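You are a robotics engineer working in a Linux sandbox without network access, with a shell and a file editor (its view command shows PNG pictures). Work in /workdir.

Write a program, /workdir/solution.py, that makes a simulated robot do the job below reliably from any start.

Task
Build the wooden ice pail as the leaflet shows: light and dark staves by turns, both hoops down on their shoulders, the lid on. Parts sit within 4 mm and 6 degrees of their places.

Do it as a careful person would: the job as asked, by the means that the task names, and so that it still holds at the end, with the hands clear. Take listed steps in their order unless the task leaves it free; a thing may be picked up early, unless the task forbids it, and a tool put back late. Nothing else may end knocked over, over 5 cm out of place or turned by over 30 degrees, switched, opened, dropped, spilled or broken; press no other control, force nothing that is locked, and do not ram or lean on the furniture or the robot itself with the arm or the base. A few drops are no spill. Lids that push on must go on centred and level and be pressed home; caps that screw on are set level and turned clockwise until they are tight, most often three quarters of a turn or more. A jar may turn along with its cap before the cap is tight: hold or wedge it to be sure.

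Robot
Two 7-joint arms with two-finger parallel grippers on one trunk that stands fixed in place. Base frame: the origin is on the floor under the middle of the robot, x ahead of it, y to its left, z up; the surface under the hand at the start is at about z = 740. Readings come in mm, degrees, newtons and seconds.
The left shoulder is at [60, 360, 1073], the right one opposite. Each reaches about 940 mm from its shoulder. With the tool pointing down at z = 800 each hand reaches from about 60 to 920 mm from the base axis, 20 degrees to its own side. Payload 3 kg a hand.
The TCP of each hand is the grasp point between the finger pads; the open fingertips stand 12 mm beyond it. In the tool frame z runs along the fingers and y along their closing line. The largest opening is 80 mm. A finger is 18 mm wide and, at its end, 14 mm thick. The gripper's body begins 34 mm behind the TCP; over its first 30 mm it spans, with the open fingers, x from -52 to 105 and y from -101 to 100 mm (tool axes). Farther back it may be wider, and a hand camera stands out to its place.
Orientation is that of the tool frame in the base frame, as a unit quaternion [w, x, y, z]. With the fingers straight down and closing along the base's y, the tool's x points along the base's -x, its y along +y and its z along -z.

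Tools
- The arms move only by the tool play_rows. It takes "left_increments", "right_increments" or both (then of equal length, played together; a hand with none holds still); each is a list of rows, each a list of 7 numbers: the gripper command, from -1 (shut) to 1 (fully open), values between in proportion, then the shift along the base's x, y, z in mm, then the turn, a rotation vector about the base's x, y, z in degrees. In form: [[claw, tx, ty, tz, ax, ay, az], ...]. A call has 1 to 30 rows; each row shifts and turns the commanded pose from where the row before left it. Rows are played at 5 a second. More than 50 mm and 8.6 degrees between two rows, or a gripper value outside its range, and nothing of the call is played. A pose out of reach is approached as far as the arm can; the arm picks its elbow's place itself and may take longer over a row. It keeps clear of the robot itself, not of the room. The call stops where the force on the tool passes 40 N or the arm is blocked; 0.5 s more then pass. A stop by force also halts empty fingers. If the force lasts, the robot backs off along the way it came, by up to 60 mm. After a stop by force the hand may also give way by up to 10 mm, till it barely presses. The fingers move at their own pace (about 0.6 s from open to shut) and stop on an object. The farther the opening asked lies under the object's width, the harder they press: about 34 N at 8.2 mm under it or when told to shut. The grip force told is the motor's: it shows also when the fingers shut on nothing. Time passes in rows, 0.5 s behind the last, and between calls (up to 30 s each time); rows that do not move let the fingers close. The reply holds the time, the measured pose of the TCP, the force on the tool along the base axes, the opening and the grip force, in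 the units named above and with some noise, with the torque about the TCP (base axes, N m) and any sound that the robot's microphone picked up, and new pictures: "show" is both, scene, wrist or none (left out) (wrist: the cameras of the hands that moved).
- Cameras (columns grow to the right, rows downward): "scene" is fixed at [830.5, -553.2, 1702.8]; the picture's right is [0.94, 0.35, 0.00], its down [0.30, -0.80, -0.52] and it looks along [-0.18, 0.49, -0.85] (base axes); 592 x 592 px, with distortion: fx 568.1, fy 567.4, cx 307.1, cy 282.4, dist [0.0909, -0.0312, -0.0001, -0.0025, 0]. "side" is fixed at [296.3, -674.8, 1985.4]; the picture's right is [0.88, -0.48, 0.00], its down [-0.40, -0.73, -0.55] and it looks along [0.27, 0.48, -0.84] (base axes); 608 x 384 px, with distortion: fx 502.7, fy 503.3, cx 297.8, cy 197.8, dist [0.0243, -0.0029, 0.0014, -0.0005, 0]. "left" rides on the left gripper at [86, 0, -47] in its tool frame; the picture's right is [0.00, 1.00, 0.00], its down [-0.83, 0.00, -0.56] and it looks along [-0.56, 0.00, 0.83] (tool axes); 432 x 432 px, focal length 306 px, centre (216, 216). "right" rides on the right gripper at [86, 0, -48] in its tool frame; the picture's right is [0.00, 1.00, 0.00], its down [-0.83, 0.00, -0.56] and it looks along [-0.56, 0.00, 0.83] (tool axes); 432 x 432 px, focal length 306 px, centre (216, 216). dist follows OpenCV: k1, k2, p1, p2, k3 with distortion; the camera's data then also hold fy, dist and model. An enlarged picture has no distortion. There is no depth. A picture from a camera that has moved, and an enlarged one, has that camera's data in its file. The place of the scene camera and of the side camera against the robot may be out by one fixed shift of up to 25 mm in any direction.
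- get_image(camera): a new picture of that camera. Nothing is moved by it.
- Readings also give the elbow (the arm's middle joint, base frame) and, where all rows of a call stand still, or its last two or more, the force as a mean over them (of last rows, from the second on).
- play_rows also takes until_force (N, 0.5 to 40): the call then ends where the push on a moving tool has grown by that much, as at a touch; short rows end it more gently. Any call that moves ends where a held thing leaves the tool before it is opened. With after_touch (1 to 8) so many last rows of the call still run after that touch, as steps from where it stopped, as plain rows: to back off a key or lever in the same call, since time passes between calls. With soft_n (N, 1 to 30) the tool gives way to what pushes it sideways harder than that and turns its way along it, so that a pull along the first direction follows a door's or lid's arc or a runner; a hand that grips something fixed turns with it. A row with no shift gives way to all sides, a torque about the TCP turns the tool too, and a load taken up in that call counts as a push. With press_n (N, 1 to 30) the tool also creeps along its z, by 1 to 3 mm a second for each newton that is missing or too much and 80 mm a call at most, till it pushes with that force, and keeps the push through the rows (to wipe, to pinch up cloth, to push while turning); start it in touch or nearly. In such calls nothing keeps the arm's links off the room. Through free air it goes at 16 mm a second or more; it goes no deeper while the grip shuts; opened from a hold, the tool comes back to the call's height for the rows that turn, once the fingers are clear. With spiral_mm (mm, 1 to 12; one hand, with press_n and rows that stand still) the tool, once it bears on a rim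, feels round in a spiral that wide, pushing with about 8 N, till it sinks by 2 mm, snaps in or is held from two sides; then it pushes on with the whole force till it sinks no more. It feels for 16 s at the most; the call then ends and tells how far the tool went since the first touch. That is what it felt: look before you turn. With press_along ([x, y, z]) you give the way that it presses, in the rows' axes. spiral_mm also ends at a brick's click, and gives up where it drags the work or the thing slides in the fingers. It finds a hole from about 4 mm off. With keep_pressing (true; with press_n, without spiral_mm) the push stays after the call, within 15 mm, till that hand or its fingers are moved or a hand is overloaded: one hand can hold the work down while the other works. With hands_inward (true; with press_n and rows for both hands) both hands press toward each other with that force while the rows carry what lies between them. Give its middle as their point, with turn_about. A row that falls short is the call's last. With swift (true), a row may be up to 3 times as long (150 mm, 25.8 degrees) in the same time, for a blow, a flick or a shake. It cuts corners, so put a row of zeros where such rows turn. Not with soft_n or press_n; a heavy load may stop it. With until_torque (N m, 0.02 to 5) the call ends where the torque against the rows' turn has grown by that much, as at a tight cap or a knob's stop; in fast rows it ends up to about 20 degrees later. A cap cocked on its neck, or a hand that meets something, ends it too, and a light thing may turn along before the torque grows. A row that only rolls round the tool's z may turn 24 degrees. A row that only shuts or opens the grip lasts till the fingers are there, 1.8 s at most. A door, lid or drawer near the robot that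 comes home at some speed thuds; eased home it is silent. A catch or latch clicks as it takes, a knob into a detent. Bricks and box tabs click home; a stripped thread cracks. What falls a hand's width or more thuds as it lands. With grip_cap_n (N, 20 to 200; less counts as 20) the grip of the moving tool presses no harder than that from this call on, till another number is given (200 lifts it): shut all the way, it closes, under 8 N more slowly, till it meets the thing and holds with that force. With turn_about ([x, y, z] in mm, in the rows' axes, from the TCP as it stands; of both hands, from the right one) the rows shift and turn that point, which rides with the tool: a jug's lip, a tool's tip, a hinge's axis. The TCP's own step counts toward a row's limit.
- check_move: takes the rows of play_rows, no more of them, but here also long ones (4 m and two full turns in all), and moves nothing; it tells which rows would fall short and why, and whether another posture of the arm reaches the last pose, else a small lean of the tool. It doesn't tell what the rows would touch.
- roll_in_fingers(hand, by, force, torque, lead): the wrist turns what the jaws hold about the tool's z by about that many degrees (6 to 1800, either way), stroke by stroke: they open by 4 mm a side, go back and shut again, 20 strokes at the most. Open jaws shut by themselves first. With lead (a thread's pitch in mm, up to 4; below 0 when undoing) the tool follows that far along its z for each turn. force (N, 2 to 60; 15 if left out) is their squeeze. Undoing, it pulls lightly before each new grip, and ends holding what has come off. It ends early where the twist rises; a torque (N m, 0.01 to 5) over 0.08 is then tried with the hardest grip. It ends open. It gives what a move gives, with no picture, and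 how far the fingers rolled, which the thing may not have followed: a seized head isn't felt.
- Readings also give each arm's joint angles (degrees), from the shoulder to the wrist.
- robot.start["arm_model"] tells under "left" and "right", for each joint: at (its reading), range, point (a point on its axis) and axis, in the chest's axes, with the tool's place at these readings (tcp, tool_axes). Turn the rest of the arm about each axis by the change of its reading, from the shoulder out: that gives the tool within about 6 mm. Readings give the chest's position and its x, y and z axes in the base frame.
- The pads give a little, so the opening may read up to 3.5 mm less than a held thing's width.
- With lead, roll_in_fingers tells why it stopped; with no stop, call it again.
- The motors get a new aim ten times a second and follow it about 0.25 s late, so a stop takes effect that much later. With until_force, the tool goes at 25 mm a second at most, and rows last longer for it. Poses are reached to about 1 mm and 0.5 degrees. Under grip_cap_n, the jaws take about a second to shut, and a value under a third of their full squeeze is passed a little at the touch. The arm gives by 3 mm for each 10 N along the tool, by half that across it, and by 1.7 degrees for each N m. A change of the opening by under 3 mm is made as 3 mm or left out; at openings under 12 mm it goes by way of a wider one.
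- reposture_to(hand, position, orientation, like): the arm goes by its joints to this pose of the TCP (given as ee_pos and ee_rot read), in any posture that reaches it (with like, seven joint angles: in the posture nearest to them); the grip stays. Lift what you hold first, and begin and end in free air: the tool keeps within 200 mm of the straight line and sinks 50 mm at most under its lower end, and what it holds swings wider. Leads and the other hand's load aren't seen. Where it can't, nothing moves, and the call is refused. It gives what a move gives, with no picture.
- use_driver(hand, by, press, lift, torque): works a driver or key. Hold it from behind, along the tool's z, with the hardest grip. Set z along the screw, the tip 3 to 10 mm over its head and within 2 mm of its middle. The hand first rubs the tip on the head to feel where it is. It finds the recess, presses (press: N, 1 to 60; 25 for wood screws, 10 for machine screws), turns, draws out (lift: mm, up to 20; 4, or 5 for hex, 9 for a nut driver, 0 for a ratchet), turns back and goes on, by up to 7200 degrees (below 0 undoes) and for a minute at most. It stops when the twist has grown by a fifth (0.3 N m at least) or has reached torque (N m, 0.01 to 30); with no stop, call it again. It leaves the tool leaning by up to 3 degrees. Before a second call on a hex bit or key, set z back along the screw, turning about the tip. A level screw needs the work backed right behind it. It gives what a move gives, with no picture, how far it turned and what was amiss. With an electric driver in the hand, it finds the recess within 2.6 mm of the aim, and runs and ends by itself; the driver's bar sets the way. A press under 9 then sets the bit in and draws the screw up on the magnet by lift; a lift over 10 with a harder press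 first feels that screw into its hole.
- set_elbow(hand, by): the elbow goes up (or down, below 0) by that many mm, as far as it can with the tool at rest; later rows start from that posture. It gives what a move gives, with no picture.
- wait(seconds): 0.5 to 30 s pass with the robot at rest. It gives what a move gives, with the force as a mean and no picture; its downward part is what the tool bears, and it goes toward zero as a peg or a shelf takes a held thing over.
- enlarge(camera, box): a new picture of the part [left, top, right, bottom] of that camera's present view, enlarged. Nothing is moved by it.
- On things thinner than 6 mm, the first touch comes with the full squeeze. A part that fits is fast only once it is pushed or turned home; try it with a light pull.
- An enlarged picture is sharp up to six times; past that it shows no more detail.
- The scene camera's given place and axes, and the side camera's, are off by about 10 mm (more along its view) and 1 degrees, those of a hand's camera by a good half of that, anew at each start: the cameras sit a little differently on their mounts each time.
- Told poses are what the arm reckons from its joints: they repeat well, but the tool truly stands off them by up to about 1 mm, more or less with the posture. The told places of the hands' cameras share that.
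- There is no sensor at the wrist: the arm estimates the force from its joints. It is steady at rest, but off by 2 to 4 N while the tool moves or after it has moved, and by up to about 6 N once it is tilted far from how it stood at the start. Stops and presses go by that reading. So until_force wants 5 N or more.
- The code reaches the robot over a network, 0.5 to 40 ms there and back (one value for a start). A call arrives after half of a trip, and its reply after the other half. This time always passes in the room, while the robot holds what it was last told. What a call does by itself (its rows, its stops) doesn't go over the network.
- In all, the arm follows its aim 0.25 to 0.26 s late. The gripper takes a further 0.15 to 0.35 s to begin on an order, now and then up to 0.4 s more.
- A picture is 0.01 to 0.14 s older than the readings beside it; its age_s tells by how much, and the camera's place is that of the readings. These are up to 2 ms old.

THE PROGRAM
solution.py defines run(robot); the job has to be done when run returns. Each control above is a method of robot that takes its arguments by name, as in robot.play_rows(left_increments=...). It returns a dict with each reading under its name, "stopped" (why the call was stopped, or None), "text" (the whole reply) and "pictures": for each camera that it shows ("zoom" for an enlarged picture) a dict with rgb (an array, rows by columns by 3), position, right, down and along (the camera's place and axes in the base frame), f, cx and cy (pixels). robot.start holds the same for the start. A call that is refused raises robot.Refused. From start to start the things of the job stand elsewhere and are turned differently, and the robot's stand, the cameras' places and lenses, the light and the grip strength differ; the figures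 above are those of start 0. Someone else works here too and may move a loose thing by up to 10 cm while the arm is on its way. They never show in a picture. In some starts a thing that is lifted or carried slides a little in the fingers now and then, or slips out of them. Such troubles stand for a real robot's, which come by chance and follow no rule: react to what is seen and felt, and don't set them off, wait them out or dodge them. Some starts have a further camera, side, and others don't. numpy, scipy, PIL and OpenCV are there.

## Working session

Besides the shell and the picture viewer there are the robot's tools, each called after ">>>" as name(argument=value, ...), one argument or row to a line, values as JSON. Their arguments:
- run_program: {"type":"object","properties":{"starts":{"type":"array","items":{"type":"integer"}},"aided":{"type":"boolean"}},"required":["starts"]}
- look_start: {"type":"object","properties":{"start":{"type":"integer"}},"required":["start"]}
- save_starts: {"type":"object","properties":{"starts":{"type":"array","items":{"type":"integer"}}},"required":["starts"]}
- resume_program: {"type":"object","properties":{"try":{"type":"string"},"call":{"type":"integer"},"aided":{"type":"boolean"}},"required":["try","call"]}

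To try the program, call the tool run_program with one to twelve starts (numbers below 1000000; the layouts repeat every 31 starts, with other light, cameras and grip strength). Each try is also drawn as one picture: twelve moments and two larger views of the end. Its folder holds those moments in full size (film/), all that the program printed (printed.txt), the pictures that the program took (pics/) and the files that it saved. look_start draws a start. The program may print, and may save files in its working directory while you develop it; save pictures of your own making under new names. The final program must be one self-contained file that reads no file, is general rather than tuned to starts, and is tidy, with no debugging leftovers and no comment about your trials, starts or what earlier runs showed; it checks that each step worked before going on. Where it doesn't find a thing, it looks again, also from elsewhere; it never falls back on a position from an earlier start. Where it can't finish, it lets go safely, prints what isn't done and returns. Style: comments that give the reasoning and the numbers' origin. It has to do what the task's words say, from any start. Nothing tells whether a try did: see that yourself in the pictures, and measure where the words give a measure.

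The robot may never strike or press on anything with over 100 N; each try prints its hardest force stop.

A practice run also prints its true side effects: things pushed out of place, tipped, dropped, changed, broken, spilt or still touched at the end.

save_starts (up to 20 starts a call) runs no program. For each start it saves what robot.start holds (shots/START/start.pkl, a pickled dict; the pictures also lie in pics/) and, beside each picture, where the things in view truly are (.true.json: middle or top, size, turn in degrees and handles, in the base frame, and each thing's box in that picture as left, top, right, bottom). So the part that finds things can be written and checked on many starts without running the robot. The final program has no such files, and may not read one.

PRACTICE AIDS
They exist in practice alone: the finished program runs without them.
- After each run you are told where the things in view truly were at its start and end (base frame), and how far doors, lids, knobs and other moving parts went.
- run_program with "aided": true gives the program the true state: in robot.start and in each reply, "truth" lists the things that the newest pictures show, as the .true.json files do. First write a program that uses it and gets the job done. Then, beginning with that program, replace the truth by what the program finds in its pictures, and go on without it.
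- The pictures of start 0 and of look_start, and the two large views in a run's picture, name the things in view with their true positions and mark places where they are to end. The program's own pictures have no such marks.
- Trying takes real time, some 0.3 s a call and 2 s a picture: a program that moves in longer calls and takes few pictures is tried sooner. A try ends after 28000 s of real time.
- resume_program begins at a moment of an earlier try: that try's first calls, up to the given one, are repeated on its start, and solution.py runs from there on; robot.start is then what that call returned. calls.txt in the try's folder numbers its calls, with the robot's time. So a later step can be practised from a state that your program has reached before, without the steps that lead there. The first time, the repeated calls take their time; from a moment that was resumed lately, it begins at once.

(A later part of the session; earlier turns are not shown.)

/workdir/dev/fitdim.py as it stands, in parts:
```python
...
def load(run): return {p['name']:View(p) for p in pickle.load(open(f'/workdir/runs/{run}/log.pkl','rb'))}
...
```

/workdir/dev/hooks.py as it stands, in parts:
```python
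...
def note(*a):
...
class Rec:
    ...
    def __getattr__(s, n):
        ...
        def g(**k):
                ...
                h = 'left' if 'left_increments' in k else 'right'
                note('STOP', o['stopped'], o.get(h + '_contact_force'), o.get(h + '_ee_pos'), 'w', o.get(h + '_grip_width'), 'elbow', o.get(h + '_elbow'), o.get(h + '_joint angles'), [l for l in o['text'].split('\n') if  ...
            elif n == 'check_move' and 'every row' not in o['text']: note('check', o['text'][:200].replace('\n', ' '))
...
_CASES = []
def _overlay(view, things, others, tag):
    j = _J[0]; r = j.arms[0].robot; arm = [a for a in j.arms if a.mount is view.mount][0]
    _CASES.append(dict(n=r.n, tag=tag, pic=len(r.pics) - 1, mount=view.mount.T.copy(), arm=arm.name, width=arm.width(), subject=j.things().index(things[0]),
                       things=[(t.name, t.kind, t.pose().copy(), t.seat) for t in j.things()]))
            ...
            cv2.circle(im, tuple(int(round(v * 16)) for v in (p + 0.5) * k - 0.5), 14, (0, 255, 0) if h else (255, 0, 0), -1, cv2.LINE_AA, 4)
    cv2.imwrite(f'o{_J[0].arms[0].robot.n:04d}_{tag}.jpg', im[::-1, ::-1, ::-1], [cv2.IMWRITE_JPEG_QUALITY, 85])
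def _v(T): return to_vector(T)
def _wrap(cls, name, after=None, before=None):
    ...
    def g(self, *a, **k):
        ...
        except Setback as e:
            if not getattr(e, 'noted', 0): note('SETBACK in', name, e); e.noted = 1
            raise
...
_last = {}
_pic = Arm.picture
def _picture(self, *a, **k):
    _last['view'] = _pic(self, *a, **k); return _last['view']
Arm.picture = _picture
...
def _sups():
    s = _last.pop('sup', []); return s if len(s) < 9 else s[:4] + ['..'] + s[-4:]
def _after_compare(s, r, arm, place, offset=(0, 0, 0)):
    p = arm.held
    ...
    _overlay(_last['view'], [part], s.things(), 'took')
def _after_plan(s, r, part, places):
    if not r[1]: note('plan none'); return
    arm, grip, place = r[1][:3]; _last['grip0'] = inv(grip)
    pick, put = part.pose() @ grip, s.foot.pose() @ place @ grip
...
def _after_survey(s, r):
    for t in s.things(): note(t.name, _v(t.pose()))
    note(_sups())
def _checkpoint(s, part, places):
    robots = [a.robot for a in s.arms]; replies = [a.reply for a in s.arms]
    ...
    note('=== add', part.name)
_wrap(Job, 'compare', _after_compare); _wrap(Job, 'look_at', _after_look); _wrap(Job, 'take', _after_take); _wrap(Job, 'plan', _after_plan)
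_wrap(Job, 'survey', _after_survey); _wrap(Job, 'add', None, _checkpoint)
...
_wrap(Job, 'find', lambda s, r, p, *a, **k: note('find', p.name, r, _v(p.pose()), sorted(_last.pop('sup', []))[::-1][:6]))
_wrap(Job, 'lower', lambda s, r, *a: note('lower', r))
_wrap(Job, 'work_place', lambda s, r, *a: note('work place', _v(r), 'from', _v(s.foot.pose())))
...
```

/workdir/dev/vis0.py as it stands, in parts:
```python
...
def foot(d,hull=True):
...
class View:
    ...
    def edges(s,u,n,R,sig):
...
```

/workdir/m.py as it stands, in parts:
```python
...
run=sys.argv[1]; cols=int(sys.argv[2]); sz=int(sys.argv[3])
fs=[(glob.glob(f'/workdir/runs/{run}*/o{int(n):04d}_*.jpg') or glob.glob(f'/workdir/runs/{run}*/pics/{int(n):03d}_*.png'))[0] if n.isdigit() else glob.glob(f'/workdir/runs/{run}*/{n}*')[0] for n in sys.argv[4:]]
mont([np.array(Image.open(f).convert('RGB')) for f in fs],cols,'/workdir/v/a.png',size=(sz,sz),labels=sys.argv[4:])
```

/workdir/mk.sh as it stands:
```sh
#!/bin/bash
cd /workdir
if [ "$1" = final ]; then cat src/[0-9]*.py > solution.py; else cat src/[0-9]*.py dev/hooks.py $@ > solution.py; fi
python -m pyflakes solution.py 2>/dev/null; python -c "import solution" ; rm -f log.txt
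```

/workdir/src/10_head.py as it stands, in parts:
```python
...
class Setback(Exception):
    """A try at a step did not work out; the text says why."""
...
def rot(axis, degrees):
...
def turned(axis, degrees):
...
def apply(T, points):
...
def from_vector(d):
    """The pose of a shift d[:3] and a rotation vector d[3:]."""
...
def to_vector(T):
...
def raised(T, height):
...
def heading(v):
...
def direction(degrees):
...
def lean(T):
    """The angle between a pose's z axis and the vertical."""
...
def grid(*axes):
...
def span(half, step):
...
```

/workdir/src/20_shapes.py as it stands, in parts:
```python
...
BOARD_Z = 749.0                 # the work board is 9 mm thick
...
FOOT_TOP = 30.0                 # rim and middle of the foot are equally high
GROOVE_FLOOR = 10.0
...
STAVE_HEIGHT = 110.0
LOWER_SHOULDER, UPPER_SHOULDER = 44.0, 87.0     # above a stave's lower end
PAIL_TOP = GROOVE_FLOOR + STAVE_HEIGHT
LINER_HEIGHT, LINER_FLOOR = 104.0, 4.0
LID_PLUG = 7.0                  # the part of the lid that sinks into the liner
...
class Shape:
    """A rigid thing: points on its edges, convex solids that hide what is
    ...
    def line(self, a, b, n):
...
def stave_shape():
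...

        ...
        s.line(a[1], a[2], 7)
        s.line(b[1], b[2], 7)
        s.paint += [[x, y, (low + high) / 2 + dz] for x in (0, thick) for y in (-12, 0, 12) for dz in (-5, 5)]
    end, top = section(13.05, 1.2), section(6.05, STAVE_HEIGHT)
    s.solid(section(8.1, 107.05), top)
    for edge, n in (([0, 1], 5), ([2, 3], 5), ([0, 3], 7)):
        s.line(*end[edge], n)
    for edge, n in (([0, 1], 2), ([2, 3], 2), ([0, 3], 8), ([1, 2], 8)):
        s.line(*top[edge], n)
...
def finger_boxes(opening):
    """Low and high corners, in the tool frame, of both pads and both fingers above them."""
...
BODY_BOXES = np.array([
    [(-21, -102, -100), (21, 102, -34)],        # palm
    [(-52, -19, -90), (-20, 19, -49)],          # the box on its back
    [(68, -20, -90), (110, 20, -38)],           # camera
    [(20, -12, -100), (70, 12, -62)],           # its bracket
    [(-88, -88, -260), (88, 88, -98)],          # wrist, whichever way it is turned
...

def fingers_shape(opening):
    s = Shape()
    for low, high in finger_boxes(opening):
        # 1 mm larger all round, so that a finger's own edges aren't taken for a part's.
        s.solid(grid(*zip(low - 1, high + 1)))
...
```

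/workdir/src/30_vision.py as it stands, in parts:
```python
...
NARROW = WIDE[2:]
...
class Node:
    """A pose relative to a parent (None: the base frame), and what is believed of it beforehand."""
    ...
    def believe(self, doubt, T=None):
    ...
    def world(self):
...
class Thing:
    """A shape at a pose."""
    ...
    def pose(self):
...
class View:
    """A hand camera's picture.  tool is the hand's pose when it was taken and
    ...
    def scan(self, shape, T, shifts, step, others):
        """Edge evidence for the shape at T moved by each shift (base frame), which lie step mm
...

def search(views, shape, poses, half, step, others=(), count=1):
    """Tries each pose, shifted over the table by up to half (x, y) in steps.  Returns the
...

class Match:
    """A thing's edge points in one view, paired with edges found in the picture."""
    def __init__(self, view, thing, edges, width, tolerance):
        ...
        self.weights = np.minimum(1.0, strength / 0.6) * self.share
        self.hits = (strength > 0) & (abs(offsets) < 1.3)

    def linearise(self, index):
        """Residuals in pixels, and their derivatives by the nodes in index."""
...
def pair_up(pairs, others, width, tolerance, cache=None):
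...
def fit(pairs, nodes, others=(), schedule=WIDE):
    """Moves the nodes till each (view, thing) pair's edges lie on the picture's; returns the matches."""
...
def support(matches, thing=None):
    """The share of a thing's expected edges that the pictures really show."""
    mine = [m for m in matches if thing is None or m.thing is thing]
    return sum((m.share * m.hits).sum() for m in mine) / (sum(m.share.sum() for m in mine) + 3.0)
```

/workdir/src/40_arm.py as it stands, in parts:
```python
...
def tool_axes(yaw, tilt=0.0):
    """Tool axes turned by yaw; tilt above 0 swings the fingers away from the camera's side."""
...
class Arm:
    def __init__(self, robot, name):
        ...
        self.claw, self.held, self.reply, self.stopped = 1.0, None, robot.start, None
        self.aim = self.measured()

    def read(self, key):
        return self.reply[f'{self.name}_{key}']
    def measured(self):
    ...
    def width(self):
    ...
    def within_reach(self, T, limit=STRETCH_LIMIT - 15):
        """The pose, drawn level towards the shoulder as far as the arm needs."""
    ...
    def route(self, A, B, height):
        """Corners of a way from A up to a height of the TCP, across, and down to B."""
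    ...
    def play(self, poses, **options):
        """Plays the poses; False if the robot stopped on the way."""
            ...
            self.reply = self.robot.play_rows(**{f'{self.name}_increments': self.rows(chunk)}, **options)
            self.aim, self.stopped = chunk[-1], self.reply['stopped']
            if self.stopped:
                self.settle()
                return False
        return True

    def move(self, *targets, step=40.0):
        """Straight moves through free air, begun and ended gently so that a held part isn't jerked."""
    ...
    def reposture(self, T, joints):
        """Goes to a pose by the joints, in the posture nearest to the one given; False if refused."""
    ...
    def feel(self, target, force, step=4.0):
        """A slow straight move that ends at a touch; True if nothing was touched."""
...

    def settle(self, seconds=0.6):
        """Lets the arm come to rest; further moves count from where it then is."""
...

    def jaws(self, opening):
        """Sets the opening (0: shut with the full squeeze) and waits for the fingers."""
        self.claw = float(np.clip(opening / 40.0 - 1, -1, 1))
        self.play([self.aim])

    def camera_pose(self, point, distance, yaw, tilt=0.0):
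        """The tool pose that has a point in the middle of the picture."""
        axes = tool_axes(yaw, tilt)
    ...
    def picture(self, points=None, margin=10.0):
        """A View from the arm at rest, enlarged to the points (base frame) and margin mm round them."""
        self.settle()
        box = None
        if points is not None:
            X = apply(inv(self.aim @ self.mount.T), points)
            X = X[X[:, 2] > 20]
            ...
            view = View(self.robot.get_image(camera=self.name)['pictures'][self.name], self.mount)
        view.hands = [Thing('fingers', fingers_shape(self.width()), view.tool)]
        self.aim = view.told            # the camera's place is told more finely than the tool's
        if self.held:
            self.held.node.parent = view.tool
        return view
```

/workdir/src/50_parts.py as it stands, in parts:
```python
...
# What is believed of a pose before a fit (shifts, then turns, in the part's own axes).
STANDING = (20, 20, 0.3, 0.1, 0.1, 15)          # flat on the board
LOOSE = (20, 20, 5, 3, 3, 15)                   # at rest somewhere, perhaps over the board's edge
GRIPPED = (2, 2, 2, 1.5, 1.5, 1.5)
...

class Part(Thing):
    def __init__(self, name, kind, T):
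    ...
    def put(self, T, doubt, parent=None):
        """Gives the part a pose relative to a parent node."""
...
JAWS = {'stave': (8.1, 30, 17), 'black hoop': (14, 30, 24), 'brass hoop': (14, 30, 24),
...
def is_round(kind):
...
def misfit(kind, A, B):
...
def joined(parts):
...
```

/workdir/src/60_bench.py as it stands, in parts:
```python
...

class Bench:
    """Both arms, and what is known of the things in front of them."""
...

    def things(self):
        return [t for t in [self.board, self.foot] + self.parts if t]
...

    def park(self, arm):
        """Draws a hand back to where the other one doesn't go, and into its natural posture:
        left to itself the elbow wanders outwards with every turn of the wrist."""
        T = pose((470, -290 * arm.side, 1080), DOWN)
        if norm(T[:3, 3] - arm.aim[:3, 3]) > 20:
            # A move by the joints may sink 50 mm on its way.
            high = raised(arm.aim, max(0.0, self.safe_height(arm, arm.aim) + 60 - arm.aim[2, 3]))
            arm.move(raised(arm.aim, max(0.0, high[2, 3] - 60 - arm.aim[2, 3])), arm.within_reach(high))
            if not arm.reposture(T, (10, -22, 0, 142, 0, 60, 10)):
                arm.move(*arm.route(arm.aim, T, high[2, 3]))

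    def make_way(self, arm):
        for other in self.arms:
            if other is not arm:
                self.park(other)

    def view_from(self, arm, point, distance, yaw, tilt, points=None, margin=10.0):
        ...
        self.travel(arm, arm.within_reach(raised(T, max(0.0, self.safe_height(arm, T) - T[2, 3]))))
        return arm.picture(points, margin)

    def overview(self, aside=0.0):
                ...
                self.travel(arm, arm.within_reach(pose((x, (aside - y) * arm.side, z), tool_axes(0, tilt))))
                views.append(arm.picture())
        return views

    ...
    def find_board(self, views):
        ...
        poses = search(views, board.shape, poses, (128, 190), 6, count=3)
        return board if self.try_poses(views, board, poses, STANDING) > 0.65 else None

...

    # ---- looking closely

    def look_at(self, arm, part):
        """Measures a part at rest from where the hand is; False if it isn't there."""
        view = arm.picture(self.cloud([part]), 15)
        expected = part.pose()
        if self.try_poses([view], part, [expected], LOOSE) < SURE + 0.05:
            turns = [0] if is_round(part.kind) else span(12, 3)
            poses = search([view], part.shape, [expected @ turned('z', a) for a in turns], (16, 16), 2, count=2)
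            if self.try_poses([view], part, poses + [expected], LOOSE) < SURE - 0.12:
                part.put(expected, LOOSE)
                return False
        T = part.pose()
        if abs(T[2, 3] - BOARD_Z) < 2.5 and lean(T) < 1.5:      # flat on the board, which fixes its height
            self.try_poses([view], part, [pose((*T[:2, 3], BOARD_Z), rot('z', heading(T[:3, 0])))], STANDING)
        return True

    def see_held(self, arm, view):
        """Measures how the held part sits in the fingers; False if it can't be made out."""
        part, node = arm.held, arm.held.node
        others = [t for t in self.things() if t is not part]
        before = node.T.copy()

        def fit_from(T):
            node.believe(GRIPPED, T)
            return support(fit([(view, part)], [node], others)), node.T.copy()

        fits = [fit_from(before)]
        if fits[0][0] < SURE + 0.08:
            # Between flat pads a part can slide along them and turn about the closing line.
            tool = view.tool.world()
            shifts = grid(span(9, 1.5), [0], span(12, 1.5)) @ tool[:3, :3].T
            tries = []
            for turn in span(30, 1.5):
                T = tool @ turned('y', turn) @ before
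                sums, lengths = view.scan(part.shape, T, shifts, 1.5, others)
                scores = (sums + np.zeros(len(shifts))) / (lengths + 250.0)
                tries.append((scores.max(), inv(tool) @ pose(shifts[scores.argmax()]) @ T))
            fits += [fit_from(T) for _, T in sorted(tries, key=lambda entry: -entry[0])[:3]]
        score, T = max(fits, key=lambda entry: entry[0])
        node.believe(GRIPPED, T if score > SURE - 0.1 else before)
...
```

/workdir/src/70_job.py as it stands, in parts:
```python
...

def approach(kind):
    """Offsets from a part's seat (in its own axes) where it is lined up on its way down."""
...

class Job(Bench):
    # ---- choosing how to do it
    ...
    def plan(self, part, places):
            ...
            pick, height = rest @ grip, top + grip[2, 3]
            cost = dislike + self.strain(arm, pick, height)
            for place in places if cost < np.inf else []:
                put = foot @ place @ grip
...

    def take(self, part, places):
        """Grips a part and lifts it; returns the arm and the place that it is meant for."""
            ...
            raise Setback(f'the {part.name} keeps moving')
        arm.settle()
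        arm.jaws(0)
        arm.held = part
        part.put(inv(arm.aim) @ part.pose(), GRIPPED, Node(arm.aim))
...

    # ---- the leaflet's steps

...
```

```bash
cd /workdir/runs/013_start0; head -14 printed.txt
```

```text
arrive [-0.6   0.4  -0.1   0.13  0.    0.07] [9.0, 33.4, 17.0, 96.5, -0.8, 43.2, -46.6]
wait [-0.6   0.4  -0.1   0.13  0.    0.07] [9.0, 33.4, 17.0, 96.5, -0.8, 43.2, -46.6]
wait [-0.6   0.4  -0.1   0.13  0.    0.07] [9.0, 33.4, 17.0, 96.5, -0.8, 43.2, -46.6]
wait [-0.6   0.4  -0.1   0.13  0.    0.07] [9.0, 33.4, 17.0, 96.5, -0.8, 43.2, -46.6]
ax0 0.2 [-0.6   0.4  -0.1   0.13  0.    0.07] [9.0, 33.4, 17.0, 96.5, -0.8, 43.2, -46.6]
ax0 0.4 [-0.6   0.4  -0.1   0.13  0.    0.07] [9.0, 33.4, 17.0, 96.5, -0.8, 43.2, -46.6]
ax0 0.6 [ 0.    0.4  -0.1   0.13  0.    0.07] [9.0, 33.4, 17.0, 96.3, -0.8, 43.3, -46.7]
ax0 0.8 [ 0.    0.4  -0.2   0.13  0.    0.07] [9.0, 33.4, 17.0, 96.3, -0.8, 43.3, -46.7]
ax0 1.0 [ 0.    0.4  -0.2   0.13  0.    0.07] [9.0, 33.4, 17.0, 96.3, -0.8, 43.3, -46.7]
ax0 1.2 [1.   0.6  0.2  0.13 0.   0.07] [9.0, 33.6, 17.0, 96.1, -0.8, 43.4, -46.7]
ax0 -0.2 [1.   0.6  0.2  0.13 0.   0.07] [9.0, 33.6, 17.0, 96.1, -0.8, 43.4, -46.7]
ax0 -0.4 [0.   0.4  0.   0.13 0.   0.07] [9.0, 33.4, 17.0, 96.3, -0.8, 43.3, -46.7]
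ax0 -0.6 [0.   0.4  0.1  0.13 0.   0.07] [9.0, 33.4, 17.0, 96.3, -0.8, 43.3, -46.7]
ax0 -0.8 [0.   0.4  0.1  0.13 0.   0.07] [9.0, 33.4, 17.0, 96.3, -0.8, 43.3, -46.7]
```

```bash
cd /workdir; python - <<'EOF'
s=open('src/40_arm.py').read()
s=s.replace("        self.aim = self.measured()\n\n    def read","        # The joints stick and slip, so the tool is at up to 0.5 mm from its aim.\n        self.at = self.aim = self.measured()\n\n    def read")
s=s.replace('''            self.aim, self.stopped = chunk[-1], self.reply['stopped']
            if self.stopped:
                self.settle()
                return False
''','''            self.at, self.aim, self.stopped = self.measured(), chunk[-1], self.reply['stopped']
            if self.stopped:
                self.aim = self.at
                return False
''')
s=s.replace('''        self.aim = self.measured()
        return not self.reply['stopped']
''','''        self.at = self.aim = self.measured()
        return not self.reply['stopped']
''')
a=s.index("    def settle(self"); b=s.index("    def jaws(self")
s=s[:a]+'''    def settle(self):
        self.reply = self.robot.wait(seconds=0.5)
        self.at = self.measured()

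'''+s[b:]
s=s.replace('''        self.claw = float(np.clip(opening / 40.0 - 1, -1, 1))
        self.play([self.aim])
''','''        claw = float(np.clip(opening / 40.0 - 1, -1, 1))
        if claw != self.claw:
            self.claw = claw
            self.play([self.aim])
''')
s=s.replace('''        """A View from the arm at rest, enlarged to the points (base frame) and margin mm round them."""
        self.settle()
''','''        """A View, enlarged to the points (base frame) and margin mm round them."""
''')
s=s.replace("X = apply(inv(self.aim @ self.mount.T), points)","X = apply(inv(self.at @ self.mount.T), points)")
s=s.replace('''        self.aim = view.told            # the camera's place is told more finely than the tool's
        if self.held:
            self.held.node.parent = view.tool
        return view''','''        self.at = view.told             # the camera's place is told more finely than the tool's
        # After a stop the aim is known only roughly; on average it lies where the tool does.
        self.aim = self.aim @ from_vector(0.3 * to_vector(inv(self.aim) @ self.at))
        return view''')
s=s.replace('''    def read(self, key):''','''    @property
    def at(self):
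        return self.node.T

    @at.setter
    def at(self, T):
        self.node.T = T

    def read(self, key):''')
s=s.replace("        # The joints stick and slip,","        self.node = Node(np.eye(4))     # what is held hangs on this\n        # The joints stick and slip,")
open('src/40_arm.py','w').write(s)

s=open('src/20_shapes.py').read()
s=s.replace('''        s.line(b[1], b[2], 7)
''','''        s.line(b[1], b[2], 7)
        # The grain changes at each step; seen edge on, these short lines are all that fixes a stave's lean.
        s.line(a[0], a[1], 6)
        s.line(a[3], a[2], 6)
''')
s=s.replace('''    for edge, n in (([0, 1], 5), ([2, 3], 5), ([0, 3], 7)):
        s.line(*end[edge], n)
    for edge, n in (([0, 1], 2), ([2, 3], 2), ([0, 3], 8), ([1, 2], 8)):''','''    s.line(end[0], end[3], 7)
    for edge, n in (([0, 1], 4), ([2, 3], 4), ([0, 3], 8), ([1, 2], 8)):''')
s=s.replace('''def fingers_shape(opening):
    s = Shape()
    for low, high in finger_boxes(opening):
''','''def hand_shape(boxes):
    s = Shape()
    for low, high in boxes:
''')
open('src/20_shapes.py','w').write(s)
s=open('src/40_arm.py').read()
s=s.replace("fingers_shape(self.width())","hand_shape(finger_boxes(self.width()))")
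open('src/40_arm.py','w').write(s)

s=open('src/30_vision.py').read()
a=s.index("def search(views"); b=s.index("class Match")
s=s[:a]+'''def scan(views, shape, poses, shifts, step, others=(), count=1):
    """Tries each pose at each shift; returns the best-scoring places, each well apart from the better ones."""
    found = []
    for T in poses:
        sums, lengths = zip(*[v.scan(shape, T, shifts, step, others) for v in views])
        # The added length keeps a few edges at a picture's border from scoring well.
        scores = sum(sums, np.zeros(len(shifts))) / (sum(lengths) + 250.0)
        found.append((scores.max(), pose(shifts[scores.argmax()]) @ T))
    best = []
    for _, T in sorted(found, key=lambda entry: -entry[0]):
        if len(best) < count and all(norm(T[:3, 3] - U[:3, 3]) > 2.5 * step for U in best):
            best.append(T)
    return best


def search(views, shape, poses, half, step, others=(), count=1):
    """Scans over the table, up to half (x, y) from each pose."""
    # What shows of a shape changes with its place, so a wide area is taken tile by tile.
    tiles = np.ceil(np.array(half) / 65.0).astype(int)
    reach = np.array(half) / tiles
    middles = grid(*[(2 * np.arange(n) - n + 1) * r for n, r in zip(tiles, reach)], [0])
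    return scan(views, shape, [pose(m) @ T for m in middles for T in poses],
                grid(span(reach[0], step), span(reach[1], step), [0]), step, others, count)


'''+s[b:]
s=s.replace('''        self.hits = (strength > 0) & (abs(offsets) < 1.3)
''','''        self.hits = (strength > 0) & (abs(offsets) < 1.3)
        self.marks = np.minimum(1.0, strength / 0.5) * np.exp(-0.5 * (offsets / np.hypot(0.8, 0.15 * scale)) ** 2)
''')
s=s.replace("return sum((m.share * m.hits).sum() for m in mine)","return sum((m.share * m.marks).sum() for m in mine)")
open('src/30_vision.py','w').write(s)
EOF
cat > dev/t2.py <<'EOF'
from lib import *
run=sys.argv[1]; d=glob.glob(f'/workdir/runs/{run}*')[0]
pics=pickle.load(open(d+'/pics.pkl','rb')); cases=pickle.load(open(d+'/cases.pkl','rb'))
rng=np.random.default_rng(0)
def old(m): return sum((x.share*x.hits).sum() for x in m)/(sum(x.share.sum() for x in m)+3)
for c in cases[:int(sys.argv[2])]:
    v=View(pics[c['pic']][1],Node(c['mount'])); v.hands=[Thing('f',hand_shape(finger_boxes(c['width'])),v.tool)]
    th=[Part(n,k,T) for n,k,T,s in c['things']]; p=th[c['subject']]; T=p.pose().copy()
    p.put(T,GRIPPED); m=fit([(v,p)],[p.node],th)
    out=f"{c['n']} {c['tag']} {p.name} true {support(m):.2f}/{old(m):.2f} inhand {to_vector(inv(v.told)@p.pose())} false"
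    for k in range(5):
        a=rng.uniform(0,360); p.put(pose(direction(a)*rng.uniform(15,50))@T,GRIPPED); m=fit([(v,p)],[p.node],th)
        out+=f" {support(m):.2f}/{old(m):.2f}"
    print(out)
EOF
cd dev; python t2.py 012 30
```

```text
5 look dark stave true 0.69/0.80 inhand [  -1.86    1.93  173.93 -126.28  127.48   -0.51] false 0.14/0.19 0.18/0.25 0.13/0.15 0.04/0.12 0.15/0.21
8 look dark stave true 0.65/0.75 inhand [  -0.48    4.29  134.06  126.83 -127.35    0.35] false 0.09/0.13 0.23/0.30 0.40/0.51 0.09/0.14 0.25/0.32
15 took dark stave true 0.76/0.87 inhand [   0.2     5.67  104.34  126.12 -126.11   -0.34] false 0.16/0.22 0.27/0.44 0.12/0.20 0.23/0.31 0.39/0.58
19 cmp dark stave true 0.71/0.84 inhand [   0.66    5.92  104.07  126.07 -126.     -0.36] false 0.25/0.34 0.24/0.33 0.20/0.32 0.12/0.23 0.22/0.33
22 cmp dark stave true 0.65/0.82 inhand [   0.34    6.47  103.96  126.07 -126.63    0.8 ] false 0.23/0.37 0.15/0.28 0.08/0.17 0.09/0.14 0.14/0.28
25 cmp dark stave true 0.59/0.76 inhand [   0.88    6.25  101.85  127.   -126.02    1.09] false 0.24/0.29 0.24/0.37 0.12/0.17 0.05/0.12 0.14/0.24
28 cmp dark stave true 0.61/0.77 inhand [   4.38    6.95  102.91  125.63 -124.93   -0.86] false 0.16/0.24 0.18/0.28 0.05/0.10 0.11/0.16 0.11/0.13
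31 cmp dark stave true 0.64/0.78 inhand [   0.27    6.51  103.97  126.2  -126.49    0.84] false 0.19/0.27 0.06/0.15 0.07/0.11 0.11/0.16 0.16/0.24
35 cmp dark stave true 0.59/0.74 inhand [   0.39    6.81  103.53  126.79 -126.53    2.12] false 0.40/0.61 0.06/0.12 0.04/0.10 0.08/0.17 0.14/0.22
38 cmp dark stave true 0.69/0.84 inhand [   1.97    7.39  103.31  125.76 -126.03    0.83] false 0.09/0.17 0.13/0.24 0.12/0.14 0.15/0.25 0.17/0.24
41 cmp dark stave true 0.63/0.77 inhand [   3.31    6.49  102.86  126.72 -124.64   -0.26] false 0.14/0.20 0.11/0.15 0.09/0.12 0.04/0.09 0.16/0.28
44 cmp dark stave true 0.67/0.81 inhand [   3.92    7.64  102.52  125.72 -125.65    0.63] false 0.23/0.35 0.15/0.36 0.37/0.45 0.16/0.34 0.21/0.25
50 cmp dark stave true 0.61/0.83 inhand [   9.21    7.92  106.68  122.9  -123.65   -3.78] false 0.05/0.13 0.24/0.32 0.15/0.23 0.17/0.22 0.14/0.25
56 cmp dark stave true 0.69/0.87 inhand [   1.25    6.67  104.08  125.41 -125.92   -0.3 ] false 0.29/0.40 0.17/0.30 0.10/0.20 0.19/0.31 0.23/0.38
59 cmp dark stave true 0.66/0.85 inhand [   1.41    6.56  104.14  125.46 -125.81   -0.48] false 0.19/0.28 0.33/0.52 0.16/0.29 0.19/0.33 0.11/0.21
62 cmp dark stave true 0.62/0.76 inhand [   1.49    6.73  103.94  125.5  -126.08   -0.1 ] false 0.14/0.20 0.15/0.27 0.03/0.05 0.18/0.29 0.13/0.24
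65 cmp dark stave true 0.60/0.68 inhand [   0.95    6.75  103.75  126.09 -126.36    0.98] false 0.03/0.08 0.08/0.15 0.38/0.64 0.05/0.08 0.13/0.21
68 cmp dark stave true 0.60/0.75 inhand [   9.1     8.52  101.07  125.01 -123.52   -1.38] false 0.07/0.11 0.17/0.24 0.15/0.19 0.08/0.12 0.09/0.14
71 cmp dark stave true 0.54/0.71 inhand [  17.14   10.47   98.95  119.59 -121.79   -6.3 ] false 0.19/0.38 0.22/0.38 0.26/0.45 0.09/0.18 0.32/0.40
74 cmp dark stave true 0.54/0.69 inhand [  15.5     8.36  100.13  118.62 -120.95  -10.19] false 0.18/0.23 0.34/0.41 0.25/0.39 0.31/0.41 0.27/0.34
79 cmp dark stave true 0.50/0.70 inhand [  15.77    7.76   99.95  120.82 -120.61   -9.2 ] false 0.18/0.26 0.41/0.55 0.21/0.31 0.18/0.29 0.05/0.12
84 cmp dark stave true 0.74/0.87 inhand [   3.98    6.25  104.21  124.97 -124.89   -2.27] false 0.36/0.45 0.23/0.36 0.29/0.41 0.27/0.39 0.30/0.42
87 cmp dark stave true 0.65/0.84 inhand [   4.28    6.47  104.05  124.67 -125.01   -2.27] false 0.32/0.44 0.27/0.39 0.25/0.42 0.23/0.32 0.46/0.54
90 cmp dark stave true 0.61/0.77 inhand [   4.22    6.65  104.04  124.41 -125.29   -2.23] false 0.25/0.41 0.09/0.14 0.16/0.26 0.14/0.20 0.09/0.22
93 cmp dark stave true 0.65/0.77 inhand [   4.14    6.58  103.88  124.82 -125.33   -1.79] false 0.10/0.18 0.39/0.61 0.43/0.60 0.21/0.26 0.20/0.27
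96 cmp dark stave true 0.68/0.91 inhand [   9.92    7.46  101.74  124.08 -124.06   -3.07] false 0.09/0.15 0.19/0.26 0.06/0.10 0.27/0.44 0.27/0.39
99 cmp dark stave true 0.66/0.82 inhand [   9.53    8.13  102.1   123.14 -124.     -3.27] false 0.43/0.58 0.34/0.50 0.03/0.09 0.36/0.45 0.26/0.34
102 cmp dark stave true 0.59/0.71 inhand [  14.15    9.69  100.5   121.86 -122.88   -3.93] false 0.04/0.15 0.16/0.27 0.23/0.35 0.20/0.41 0.20/0.28
```

```bash
cd /workdir; python - <<'EOF'
s=open('src/50_parts.py').read()
a=s.index("STANDING = "); b=s.index("class Part")
s=s[:a]+'''STANDING = (20, 20, 0.7, 0.15, 0.15, 15)        # flat on the board
LOOSE = (20, 20, 5, 3, 3, 15)                   # at rest somewhere, perhaps over the board's edge
KNOWN = (4, 4, 1, 0.6, 0.6, 3)                  # where it was last seen
GRIPPED = (2, 2, 2, 1.5, 1.5, 1.5)
SEATED = (0.4, 0.4, 0.3, 0.4, 0.4, 0.6)
# Support (see there) is about 0.6 to 0.9 for a true fit, and under 0.45 for chance edges.
SURE = 0.5


'''+s[b:]
open('src/50_parts.py','w').write(s)

s=open('src/60_bench.py').read()
a=s.index("    def park(self, arm):"); b=s.index("    def make_way(self")
s=s[:a]+'''    def park(self, arm):
        """Draws a hand back out of the other one's way, with its camera on the pail.  It goes there
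        into its natural posture: left to itself the elbow wanders outwards as the wrist turns."""
        middle = self.foot.pose()[1, 3] if self.foot else 0.0
        T = pose((500, np.clip(middle, -90, 90) - 330 * arm.side, 1090), tool_axes(40 * arm.side, 28))
        if norm(T[:3, 3] - arm.aim[:3, 3]) > 45 or norm(to_vector(inv(T) @ arm.aim)[3:]) > 5:
            clear = raised(arm.aim, max(0.0, self.safe_height(arm, arm.aim) - arm.aim[2, 3]))
            # A move by the joints may sink 50 mm on its way.
            high = raised(clear, max(0.0, self.safe_height(arm, clear) + 50 - clear[2, 3]))
            arm.move(clear, arm.within_reach(high))
            if not arm.reposture(T, PARKED_JOINTS):
                arm.move(*arm.route(arm.aim, T, high[2, 3]))
        if not arm.held:
            arm.jaws(80)        # wide open, the fingers are out of the picture's middle

'''+s[b:]
s=s.replace('''        for other in self.arms:
            if other is not arm:
                self.park(other)
''','''        self.park(self.other(arm))
''')
s=s.replace('''    def things(self):''','''    def other(self, arm):
        return self.arms[arm is self.arms[0]]

    def things(self):''')
s=s.replace('''class Bench:''','''PARKED_JOINTS = (0, -25, 0, 135, 0, 90, -35)


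class Bench:''')
s=s.replace('''        return arm.picture(points, margin)
''','''        arm.settle()
        return arm.picture(points, margin)
''')
s=s.replace('''                views.append(arm.picture())
''','''                arm.settle()
                views.append(arm.picture())
''')
s=s.replace("STANDING) > 0.65 else None","STANDING) > SURE - 0.1 else None")
a=s.index("    # ---- looking closely")
s=s[:a]+'''    # ---- looking closely

    def refit(self, views, part, rivals, doubt, margin=0.06):
        """Fits a part from where it is believed to be and from rival poses (base frame).  A rival
        has to be better by a margin.  Returns the support of the fit that is kept."""
        node, others = part.node, [t for t in self.things() if t is not part]
        back = inv(node.parent.world()) if node.parent else np.eye(4)
        believed, fits = node.T.copy(), []
        for k, T in enumerate([believed] + [back @ T for T in rivals]):
            if all(max(misfit(part.kind, T, U)) > 1.5 for _, _, U in fits):
                node.believe(doubt, T)
                score = support(fit([(v, part) for v in views], [node], others))
                fits.append((score - margin * (k > 0), score, node.T.copy()))
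        _, score, T = max(fits, key=lambda entry: entry[0])
        if is_round(part.kind):         # its turn about its axis can't be seen, and is kept
            T = T @ turned('z', heading((inv(T) @ believed)[:3, 0]))
        node.believe(doubt, T if score > SURE else believed)
        return score

    def look_at(self, arm, part, views):
        """Adds a picture to the views of a part at rest, and measures it; False if it isn't there."""
        arm.settle()
        views.append(arm.picture(self.cloud([part]), 18))
        others = [t for t in self.things() if t is not part]
        poses = [part.pose() @ turned('z', a) for a in ([0] if is_round(part.kind) else span(12, 3))]
        if self.refit(views, part, search(views, part.shape, poses, (16, 16), 2, others), KNOWN) < SURE:
            return False
        return support(pair_up([(views[-1], part)], others, 2, 1)) > SURE - 0.08

    def see_held(self, arm, views):
        """Measures how the held part sits in the fingers; False if it can't be made out."""
        part = arm.held
        # Between flat pads a part can slide along them and turn about the closing line.
        shifts = grid(span(9, 1.5), [0], span(12, 1.5)) @ arm.at[:3, :3].T
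        poses = [arm.at @ turned('y', turn) @ part.node.T for turn in span(30, 1.5)]
        rivals = scan(views, part.shape, poses, shifts, 1.5, [t for t in self.things() if t is not part], 2)
        return self.refit(views, part, rivals, GRIPPED) > SURE

    def see_pail(self, view):
        """Measures where the pail stands; False if it can't be made out."""
        pail, node = self.pail(), self.foot.node
        believed = node.T.copy()

        def fit_from(T):
            node.believe(STANDING, pose((*T[:2, 3], BOARD_Z), rot('z', heading(T[:3, 0]))))
            for part in pail[1:]:
                part.put(part.seat, SEATED, node)
            score = support(fit([(view, p) for p in pail], [p.node for p in pail], self.things()))
            return score, [p.node.T.copy() for p in pail]

        best = fit_from(believed)
        rivals = search([view], joined(pail), [believed @ turned('z', a) for a in span(12, 3)], (20, 20), 2,
                        [t for t in self.things() if t not in pail])
        if max(misfit('foot', rivals[0], node.T)) > 3:
            rival = fit_from(rivals[0])
            best = rival if rival[0] > best[0] + 0.04 else best
        for part, T in zip(pail, best[1]):
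            part.node.T = T
        if best[0] < SURE - 0.08:
            node.T = believed
        return best[0] >= SURE - 0.08

    def watch(self, arm, points):
        """A picture from the parked hand while arm works.  The two arms' reckonings differ by a
        millimetre or two, so the pail is used to line the picture up; None if that fails."""
        view = self.other(arm).picture(points, 10)
        view.hands.append(Thing('hand', hand_shape(np.vstack([finger_boxes(arm.width()), BODY_BOXES])), arm.node))
        pail, camera = self.pail(), view.camera()
        shifts = grid(span(6, 1), span(6, 1), [0]) @ camera[:3, :3].T
        T = scan([view], joined(pail), [self.foot.pose()], shifts, 1.0, [t for t in self.things() if t not in pail])[0]
        view.tool.believe((1.5, 1.5, 1.5, 0.15, 0.15, 0.15), self.foot.pose() @ inv(T) @ view.told)
        matches = fit([(view, p) for p in pail], [view.tool], self.things(), NARROW)
        return view if support(matches) > SURE - 0.08 else None


'''
open('src/60_bench.py','w').write(s)

s=open('src/70_job.py').read()
a=s.index("def approach(kind)"); b=s.index("class Job")
s=s[:a]+'''def way_in(kind):
    """Offsets from a part's seat (in its own axes): where it is measured above the pail, and
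    where it is lined up once more, just short of the tightest place."""
    if kind == 'stave':
        # 6 mm further out, its bevelled sides clear the neighbours by 2.3 mm.
        return (6, 0, STAVE_HEIGHT + 12), (6, 0, FOOT_TOP - GROOVE_FLOOR + 5)
    if kind == 'black hoop':        # it has to pass the upper shoulder, with 0.6 mm to spare
        return (0, 0, STAVE_HEIGHT - LOWER_SHOULDER + 8), (0, 0, UPPER_SHOULDER - LOWER_SHOULDER + 4)
    depth = {'brass hoop': STAVE_HEIGHT - UPPER_SHOULDER, 'liner': PAIL_TOP - FOOT_TOP,
             'drain plate': LINER_HEIGHT - LINER_FLOOR, 'lid': LID_PLUG}[kind]
    return (0, 0, depth + 16), (0, 0, depth + 4)


'''+s[b:]
s=s.replace('''            cost = dislike + self.strain(arm, pick, height)
''','''            across = max(0.0, arm.side * (rest[1, 3] - foot[1, 3]))     # into the other arm's half
            cost = dislike + self.strain(arm, pick, height) + 0.1 * across
''')
a=s.index("    def take(self, part, places):"); b=s.index("    # ---- the leaflet's steps")
s=s[:a]+'''    def reach_for(self, part, places):
        """Brings open fingers down round a part; returns the arm and the place it is meant for."""
        for _ in range(4):
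            planned, views = part.pose(), []
            _, chosen = self.plan(part, places)
            if not chosen:
                raise Setback(f'no way to bring the {part.name} to its place')
            arm, grip, place = chosen
            above = planned @ grip
            above = raised(above, max(LOOK_HEIGHT, self.safe_height(arm, above) - above[2, 3]))
            # Someone may have moved it, so it is measured again: from 45 mm aside, where a
            # stave shows its face, and from just above.
            aside = min((above @ pose((0, y, 0)) for y in (45, -45)), key=arm.stretch)
            self.travel(arm, aside)
            arm.jaws(JAWS[part.kind][1])
            for rise in (30.0, 0.0):
                if not self.look_at(arm, part, views):
                    raise Setback(f'the {part.name} is not where it was')
                if max(misfit(part.kind, planned, part.pose())) > 6:
                    break
                if rise:
                    arm.move(part.pose() @ inv(planned) @ above)
                if not arm.feel(raised(part.pose() @ grip, rise), 10, 5.0):
                    raise Setback(f'the hand met something on its way down to the {part.name}')
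            else:
                return arm, place
        raise Setback(f'the {part.name} keeps moving')

    def lift(self, arm, part):
        """Shuts the fingers on a part, lifts it clear and sees how it hangs."""
        arm.jaws(0)
        arm.held = part
        part.put(inv(arm.at) @ part.pose(), GRIPPED, arm.node)
        if not self.holds(arm):
            raise Setback(f'the fingers missed the {part.name}')
        if not arm.feel(raised(arm.aim, 18), 15, 3.0):
            raise Setback(f'the {part.name} did not come up: {arm.stopped}')
        arm.move(raised(arm.aim, self.safe_height(arm, arm.aim) - arm.aim[2, 3]), step=25.0)
        arm.settle()
        if not (self.holds(arm) and self.see_held(arm, [arm.picture(self.cloud([part]), 18)])):
            raise Setback(f'the {part.name} is not seen in the fingers')

    def tool_for(self, arm, place, offset=(0, 0, 0)):
        """The tool pose that puts the held part at an offset from its place."""
        return self.foot.pose() @ place @ pose(offset) @ inv(arm.held.node.T)

    def measure(self, arm, held_too):
        """Measures the pail from the working hand, and perhaps the held part against it."""
        part = arm.held
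        arm.settle()
        if not self.holds(arm):
            raise Setback(f'the {part.name} has slipped out')
        points = self.cloud(self.pail() + [part])
        views = [arm.picture(points, 6)]
        if not self.see_pail(views[0]):
            raise Setback('the pail is not where it was')
        if held_too:
            views += filter(None, [self.watch(arm, points)])
            if not self.see_held(arm, views):
                raise Setback(f'the {part.name} is not seen in the fingers')

    def lower(self, arm, place):
        """Brings the held part down from above the pail; True if it comes to bear at its seat's height."""
        kind = arm.held.kind
        high, low = way_in(kind)
        self.measure(arm, True)
        arm.move(self.tool_for(arm, place, high))
        if not arm.feel(self.tool_for(arm, place, low), 8, 5.0):
            return False
        # Low down, a stave is hidden by its neighbours, and only the pail can be measured.
        self.measure(arm, kind != 'stave')
        if not all(arm.feel(self.tool_for(arm, place, offset), 8, 1.5) for offset in (low, (0, 0, low[2]))):
            return False
        # Slowly past the mouth and onto the seat, where a touch is to be expected.
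        height = low[2]
        for stop, step in ((height - 10, 1.5), (3.0, 5.0), (-4.0, 1.0)):
            if stop < height and not arm.feel(self.tool_for(arm, place, (0, 0, stop)), 7, step):
                return abs(arm.at[2, 3] - self.tool_for(arm, place)[2, 3]) < 1.8
            height = min(height, stop)
        return False

    def slide_pail(self, arm, place):
        """Draws the foot into easy reach by the stave that stands in its groove."""
        target = self.work_place(arm)
        for _ in range(3):
            if max(misfit('foot', target, self.foot.pose())) < 4:
                return
            arm.feel(self.tool_for(arm, place, (0, 0, 1.5)), 15, 1.5)
            arm.feel(target @ place @ pose((0, 0, 1.5)) @ inv(arm.held.node.T), 15, 3.0)
            self.foot.put(arm.held.pose() @ inv(place), STANDING)
            self.measure(arm, False)
            # The foot trails a little, so the stave is stood straight in it again.
            arm.feel(self.tool_for(arm, place, (0, 0, 1.5)), 8, 1.5)
            arm.feel(self.tool_for(arm, place, (0, 0, -4)), 7, 1.0)

    def let_go(self, arm):
        part = arm.held
        part.put(part.pose(), LOOSE)
        arm.held = None
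        arm.jaws(JAWS[part.kind][2])
        arm.feel(raised(arm.aim, 25), 10, 5.0)

    def inspect(self, part, place):
        """Looks at the pail from both sides; True if the part is in its place."""
        for arm in self.arms:
            self.park(arm)
        points = self.cloud(self.pail() + [part])
        self.arms[0].settle()
        views = [self.arms[0].picture(points, 10)]
        if not self.see_pail(views[0]):
            raise Setback('the pail is not where it was')
        views += filter(None, [self.watch(self.arms[0], points)])
        part.put(place, GRIPPED, self.foot.node)
        rivals = scan(views, part.shape, [part.pose()], grid(span(6, 1.5), span(6, 1.5), np.arange(0, 50, 1.5)), 1.5,
                      [t for t in self.things() if t is not part])
        score = self.refit(views, part, rivals, GRIPPED)
        off, angle = misfit(part.kind, place, part.node.T)
        if score > SURE and off < 2.5 and angle < 3.0:
            part.seat = place
            return True
        part.put(part.pose(), LOOSE)
        return False

    def add(self, part, places):
        """Puts one part on the pail."""
        arm, place = self.reach_for(part, places)
        self.lift(arm, part)
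        high = way_in(part.kind)[0]
        self.travel(arm, self.tool_for(arm, place, high))
        for _ in range(3):
            if self.lower(arm, place):
                break
            arm.feel(raised(arm.aim, self.tool_for(arm, place, high)[2, 3] - arm.aim[2, 3]), 15, 5.0)
        else:
            raise Setback(f'the {part.name} does not go in')
        if len(self.pail()) == 1:
            self.slide_pail(arm, place)
        self.let_go(arm)
        if not self.inspect(part, place):
            raise Setback(f'the {part.name} is not seen in its place')

'''+s[b:]
open('src/70_job.py','w').write(s)

s=open('dev/hooks.py').read()
a=s.index("def _after_compare("); b=s.index("def _after_plan(")
s=s[:a]+'''def _after_measure(s, r, arm, held_too):
    p = arm.held; place = _last['place']
    note('meas', held_too, 'off', _v(inv(s.foot.pose() @ place) @ p.pose()), 'inhand', _v(p.node.T @ inv(_last['grip0'])), 'foot', _v(s.foot.pose())[[0, 1, 2, 5]], _sups(), 'F', arm.read('contact_force'))
    _flush(s, [p] + s.pail(), 'meas')
def _flush(s, things, tag):
    for n, v in _last.pop('views', []): _overlay(v, things, s.things(), tag, n)
def _after_look(s, r, arm, part, views):
    note('look', part.name, r, _v(part.pose()), _sups())
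    _flush(s, [part], 'look')
def _after_lift(s, r, arm, part):
    note('took', part.name, 'w', arm.width(), 'f', arm.read('finger_force'), 'inhand', _v(part.node.T @ inv(_last['grip0'])), _sups(), 'F', arm.read('contact_force'))
    _flush(s, [part], 'took')
def _after_inspect(s, r, part, place):
    note('inspect', part.name, r, _v(inv(s.foot.pose() @ place) @ part.pose()), 'foot', _v(s.foot.pose())[[0, 1, 2, 5]], _sups())
    _flush(s, [part] + [p for p in s.pail() if p is not part], 'insp')
def _after_lower(s, r, arm, place):
    note('lower', r, 'off', _v(inv(s.foot.pose() @ place) @ arm.held.pose()), 'F', arm.read('contact_force'), arm.read('wrist_torque'))
'''+s[b:]
s=s.replace("_last['view'] = _pic(self, *a, **k); return _last['view']","v = _pic(self, *a, **k); v.index = len(self.robot.pics) - 1; _last.setdefault('views', []).append((self.robot.n, v)); return v")
s=s.replace("def _overlay(view, things, others, tag):","def _overlay(view, things, others, tag, n):").replace("n=r.n, tag=tag, pic=len(r.pics) - 1,","n=n, tag=tag, pic=view.index, tool=view.tool.T.copy(),").replace("f'o{_J[0].arms[0].robot.n:04d}_{tag}.jpg'","f'o{n:04d}_{tag}.jpg'")
s=s.replace("_last['grip0'] = inv(grip)","_last['grip0'] = inv(grip); _last['place'] = place")
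s=s.replace("_wrap(Job, 'compare', _after_compare); _wrap(Job, 'look_at', _after_look); _wrap(Job, 'take', _after_take);","_wrap(Job, 'measure', _after_measure); _wrap(Job, 'look_at', _after_look); _wrap(Job, 'lift', _after_lift); _wrap(Job, 'inspect', _after_inspect); _wrap(Job, 'reach_for');")
s=s.replace("_wrap(Job, 'lower', lambda s, r, *a: note('lower', r))","_wrap(Job, 'lower', _after_lower)\n_wrap(Arm, 'reposture', lambda s, r, *a: _last.setdefault(s.name, note('parked', r, s.read('joint angles'), s.read('elbow')) or 1) if s.name not in _last or not r else 0)")
s=s.replace("    note(_sups())\n","    _flush(s, s.things(), 'survey')\n")
s=s.replace("if not getattr(e, 'noted', 0): note('SETBACK in', name, e); e.noted = 1","if not getattr(e, 'noted', 0): note('SETBACK in', name, e, _sups()); e.noted = 1; _flush(_J[0], _J[0].things(), 'fail') if _J[0].things() else 0")
s=s.replace("note('STOP', o['stopped'],","note('STOP', o['stopped'][10:75],").replace(" 'elbow', o.get(h + '_elbow'), o.get(h + '_joint angles'),"," *([o.get(h + '_elbow'), o.get(h + '_joint angles')] if 'asked' not in o['stopped'] else []),")
open('dev/hooks.py','w').write(s)
EOF
./mk.sh
```

```text
(no output)
```

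>>> run_program(
  starts=[0,1],
)

```text
start 0: the program ran to its end; ended at 297 s after 190 calls; force stops 0; side effects: pail stave4 is still touched; picture: runs/014_start0/film.png
truly, at the start (base frame, mm): pail foot middle [770.0, -28.0, 764.0], turned -90.0 degrees; light stave middle [625.0, 77.0, 804.0], turned -90.0 degrees; dark stave middle [624.0, -133.0, 804.0], turned -90.0 degrees; light stave middle [625.0, 160.0, 804.0], turned -90.0 degrees; dark stave middle [624.0, -216.0, 804.0], turned -90.0 degrees; light stave middle [625.0, 243.0, 804.0], turned -90.0 degrees; dark stave middle [624.0, -299.0, 804.0], turned -90.0 degrees; light stave middle [625.0, 326.0, 804.0], turned -90.0 degrees; dark stave middle [624.0, -382.0, 804.0], turned -90.0 degrees; black hoop middle [794.0, 369.0, 757.0], turned 37.0 degrees; brass hoop middle [754.0, -393.0, 755.0], turned 165.0 degrees; steel liner middle [779.0, 141.0, 801.0], turned 82.0 degrees; drain plate middle [718.0, -193.0, 793.0], turned -90.0 degrees; pail lid middle [836.0, -210.0, 770.0], turned -177.0 degrees; door lever middle [389.0, 622.0, 1021.0], turned to -0.0 degrees (shut 0.0, open 40.0); grey work board middle [740.0, -28.0, 750.0], turned -90.0 degrees
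truly, at the end (base frame, mm): pail foot middle [725.0, -22.0, 764.0], turned -85.0 degrees; light stave middle [666.0, -28.0, 814.0], turned -85.0 degrees; dark stave middle [624.0, -133.0, 804.0], turned -90.0 degrees; light stave middle [719.0, 36.0, 814.0], turned -174.0 degrees; dark stave middle [624.0, -216.0, 804.0], turned -90.0 degrees; light stave middle [730.0, -80.0, 935.0], turned 5.0 degrees; dark stave middle [624.0, -299.0, 804.0], turned -90.0 degrees; light stave middle [625.0, 326.0, 804.0], turned -90.0 degrees; dark stave middle [624.0, -382.0, 804.0], turned -90.0 degrees; black hoop middle [794.0, 369.0, 757.0], turned 37.0 degrees; brass hoop middle [754.0, -393.0, 755.0], turned 165.0 degrees; steel liner middle [779.0, 141.0, 801.0], turned 82.0 degrees; drain plate middle [718.0, -193.0, 793.0], turned -90.0 degrees; pail lid middle [836.0, -210.0, 770.0], turned -177.0 degrees; grey work board middle [740.0, -28.0, 750.0], turned -90.0 degrees; ice pail leaflet middle [1069.0, -88.0, 873.0], turned -98.0 degrees
truly, parts that move: door lever turns from 0 (shut) to 40 (open) degrees: -0 at the start, -0 to -0 on the way, -0 at the end
Not finished: the light stave does not go in
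calls 190 pics 44 robot time 297.0 real 286 cpu 32 elbows 382.1 -380.0

start 1: the program ran to its end; ended at 167 s after 98 calls; force stops 0; side effects: pail stave0 is still touched; picture: runs/014_start1/film.png
truly, at the start (base frame, mm): pail foot middle [770.0, 72.0, 764.0], turned -90.0 degrees; light stave middle [625.0, 177.0, 804.0], turned -90.0 degrees; dark stave middle [624.0, -33.0, 804.0], turned -90.0 degrees; light stave middle [625.0, 260.0, 804.0], turned -90.0 degrees; dark stave middle [624.0, -116.0, 804.0], turned -90.0 degrees; light stave middle [625.0, 343.0, 804.0], turned -90.0 degrees; dark stave middle [624.0, -199.0, 804.0], turned -90.0 degrees; light stave middle [625.0, 426.0, 804.0], turned -90.0 degrees; dark stave middle [624.0, -282.0, 804.0], turned -90.0 degrees; black hoop middle [796.0, 465.0, 757.0], turned -99.0 degrees; brass hoop middle [760.0, -290.0, 755.0], turned -175.0 degrees; steel liner middle [820.0, 232.0, 801.0], turned -90.0 degrees; drain plate middle [718.0, -93.0, 793.0], turned -90.0 degrees; pail lid middle [842.0, -86.0, 770.0], turned -90.0 degrees; grey work board middle [740.0, 72.0, 750.0], turned -90.0 degrees
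truly, at the end (base frame, mm): pail foot middle [770.0, 72.0, 764.0], turned -90.0 degrees; light stave middle [711.0, 71.0, 935.0], turned -90.0 degrees; dark stave middle [624.0, -33.0, 804.0], turned -90.0 degrees; light stave middle [625.0, 260.0, 804.0], turned -90.0 degrees; dark stave middle [624.0, -116.0, 804.0], turned -90.0 degrees; light stave middle [625.0, 343.0, 804.0], turned -90.0 degrees; dark stave middle [624.0, -199.0, 804.0], turned -90.0 degrees; light stave middle [625.0, 426.0, 804.0], turned -90.0 degrees; dark stave middle [624.0, -282.0, 804.0], turned -90.0 degrees; black hoop middle [796.0, 465.0, 757.0], turned -99.0 degrees; brass hoop middle [760.0, -290.0, 755.0], turned -175.0 degrees; steel liner middle [820.0, 232.0, 801.0], turned -90.0 degrees; drain plate middle [718.0, -93.0, 793.0], turned -90.0 degrees; pail lid middle [842.0, -86.0, 770.0], turned -90.0 degrees; grey work board middle [740.0, 72.0, 750.0], turned -90.0 degrees; ice pail leaflet middle [1047.0, 9.0, 873.0], turned -95.0 degrees
truly, parts that move: door lever turns from 0 (shut) to 40 (open) degrees: -0 at the start, -0 to -0 on the way, -0 at the end
Not finished: the light stave does not go in
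calls 98 pics 24 robot time 167.3 real 139 cpu 22 elbows 355.0 -380.9
```

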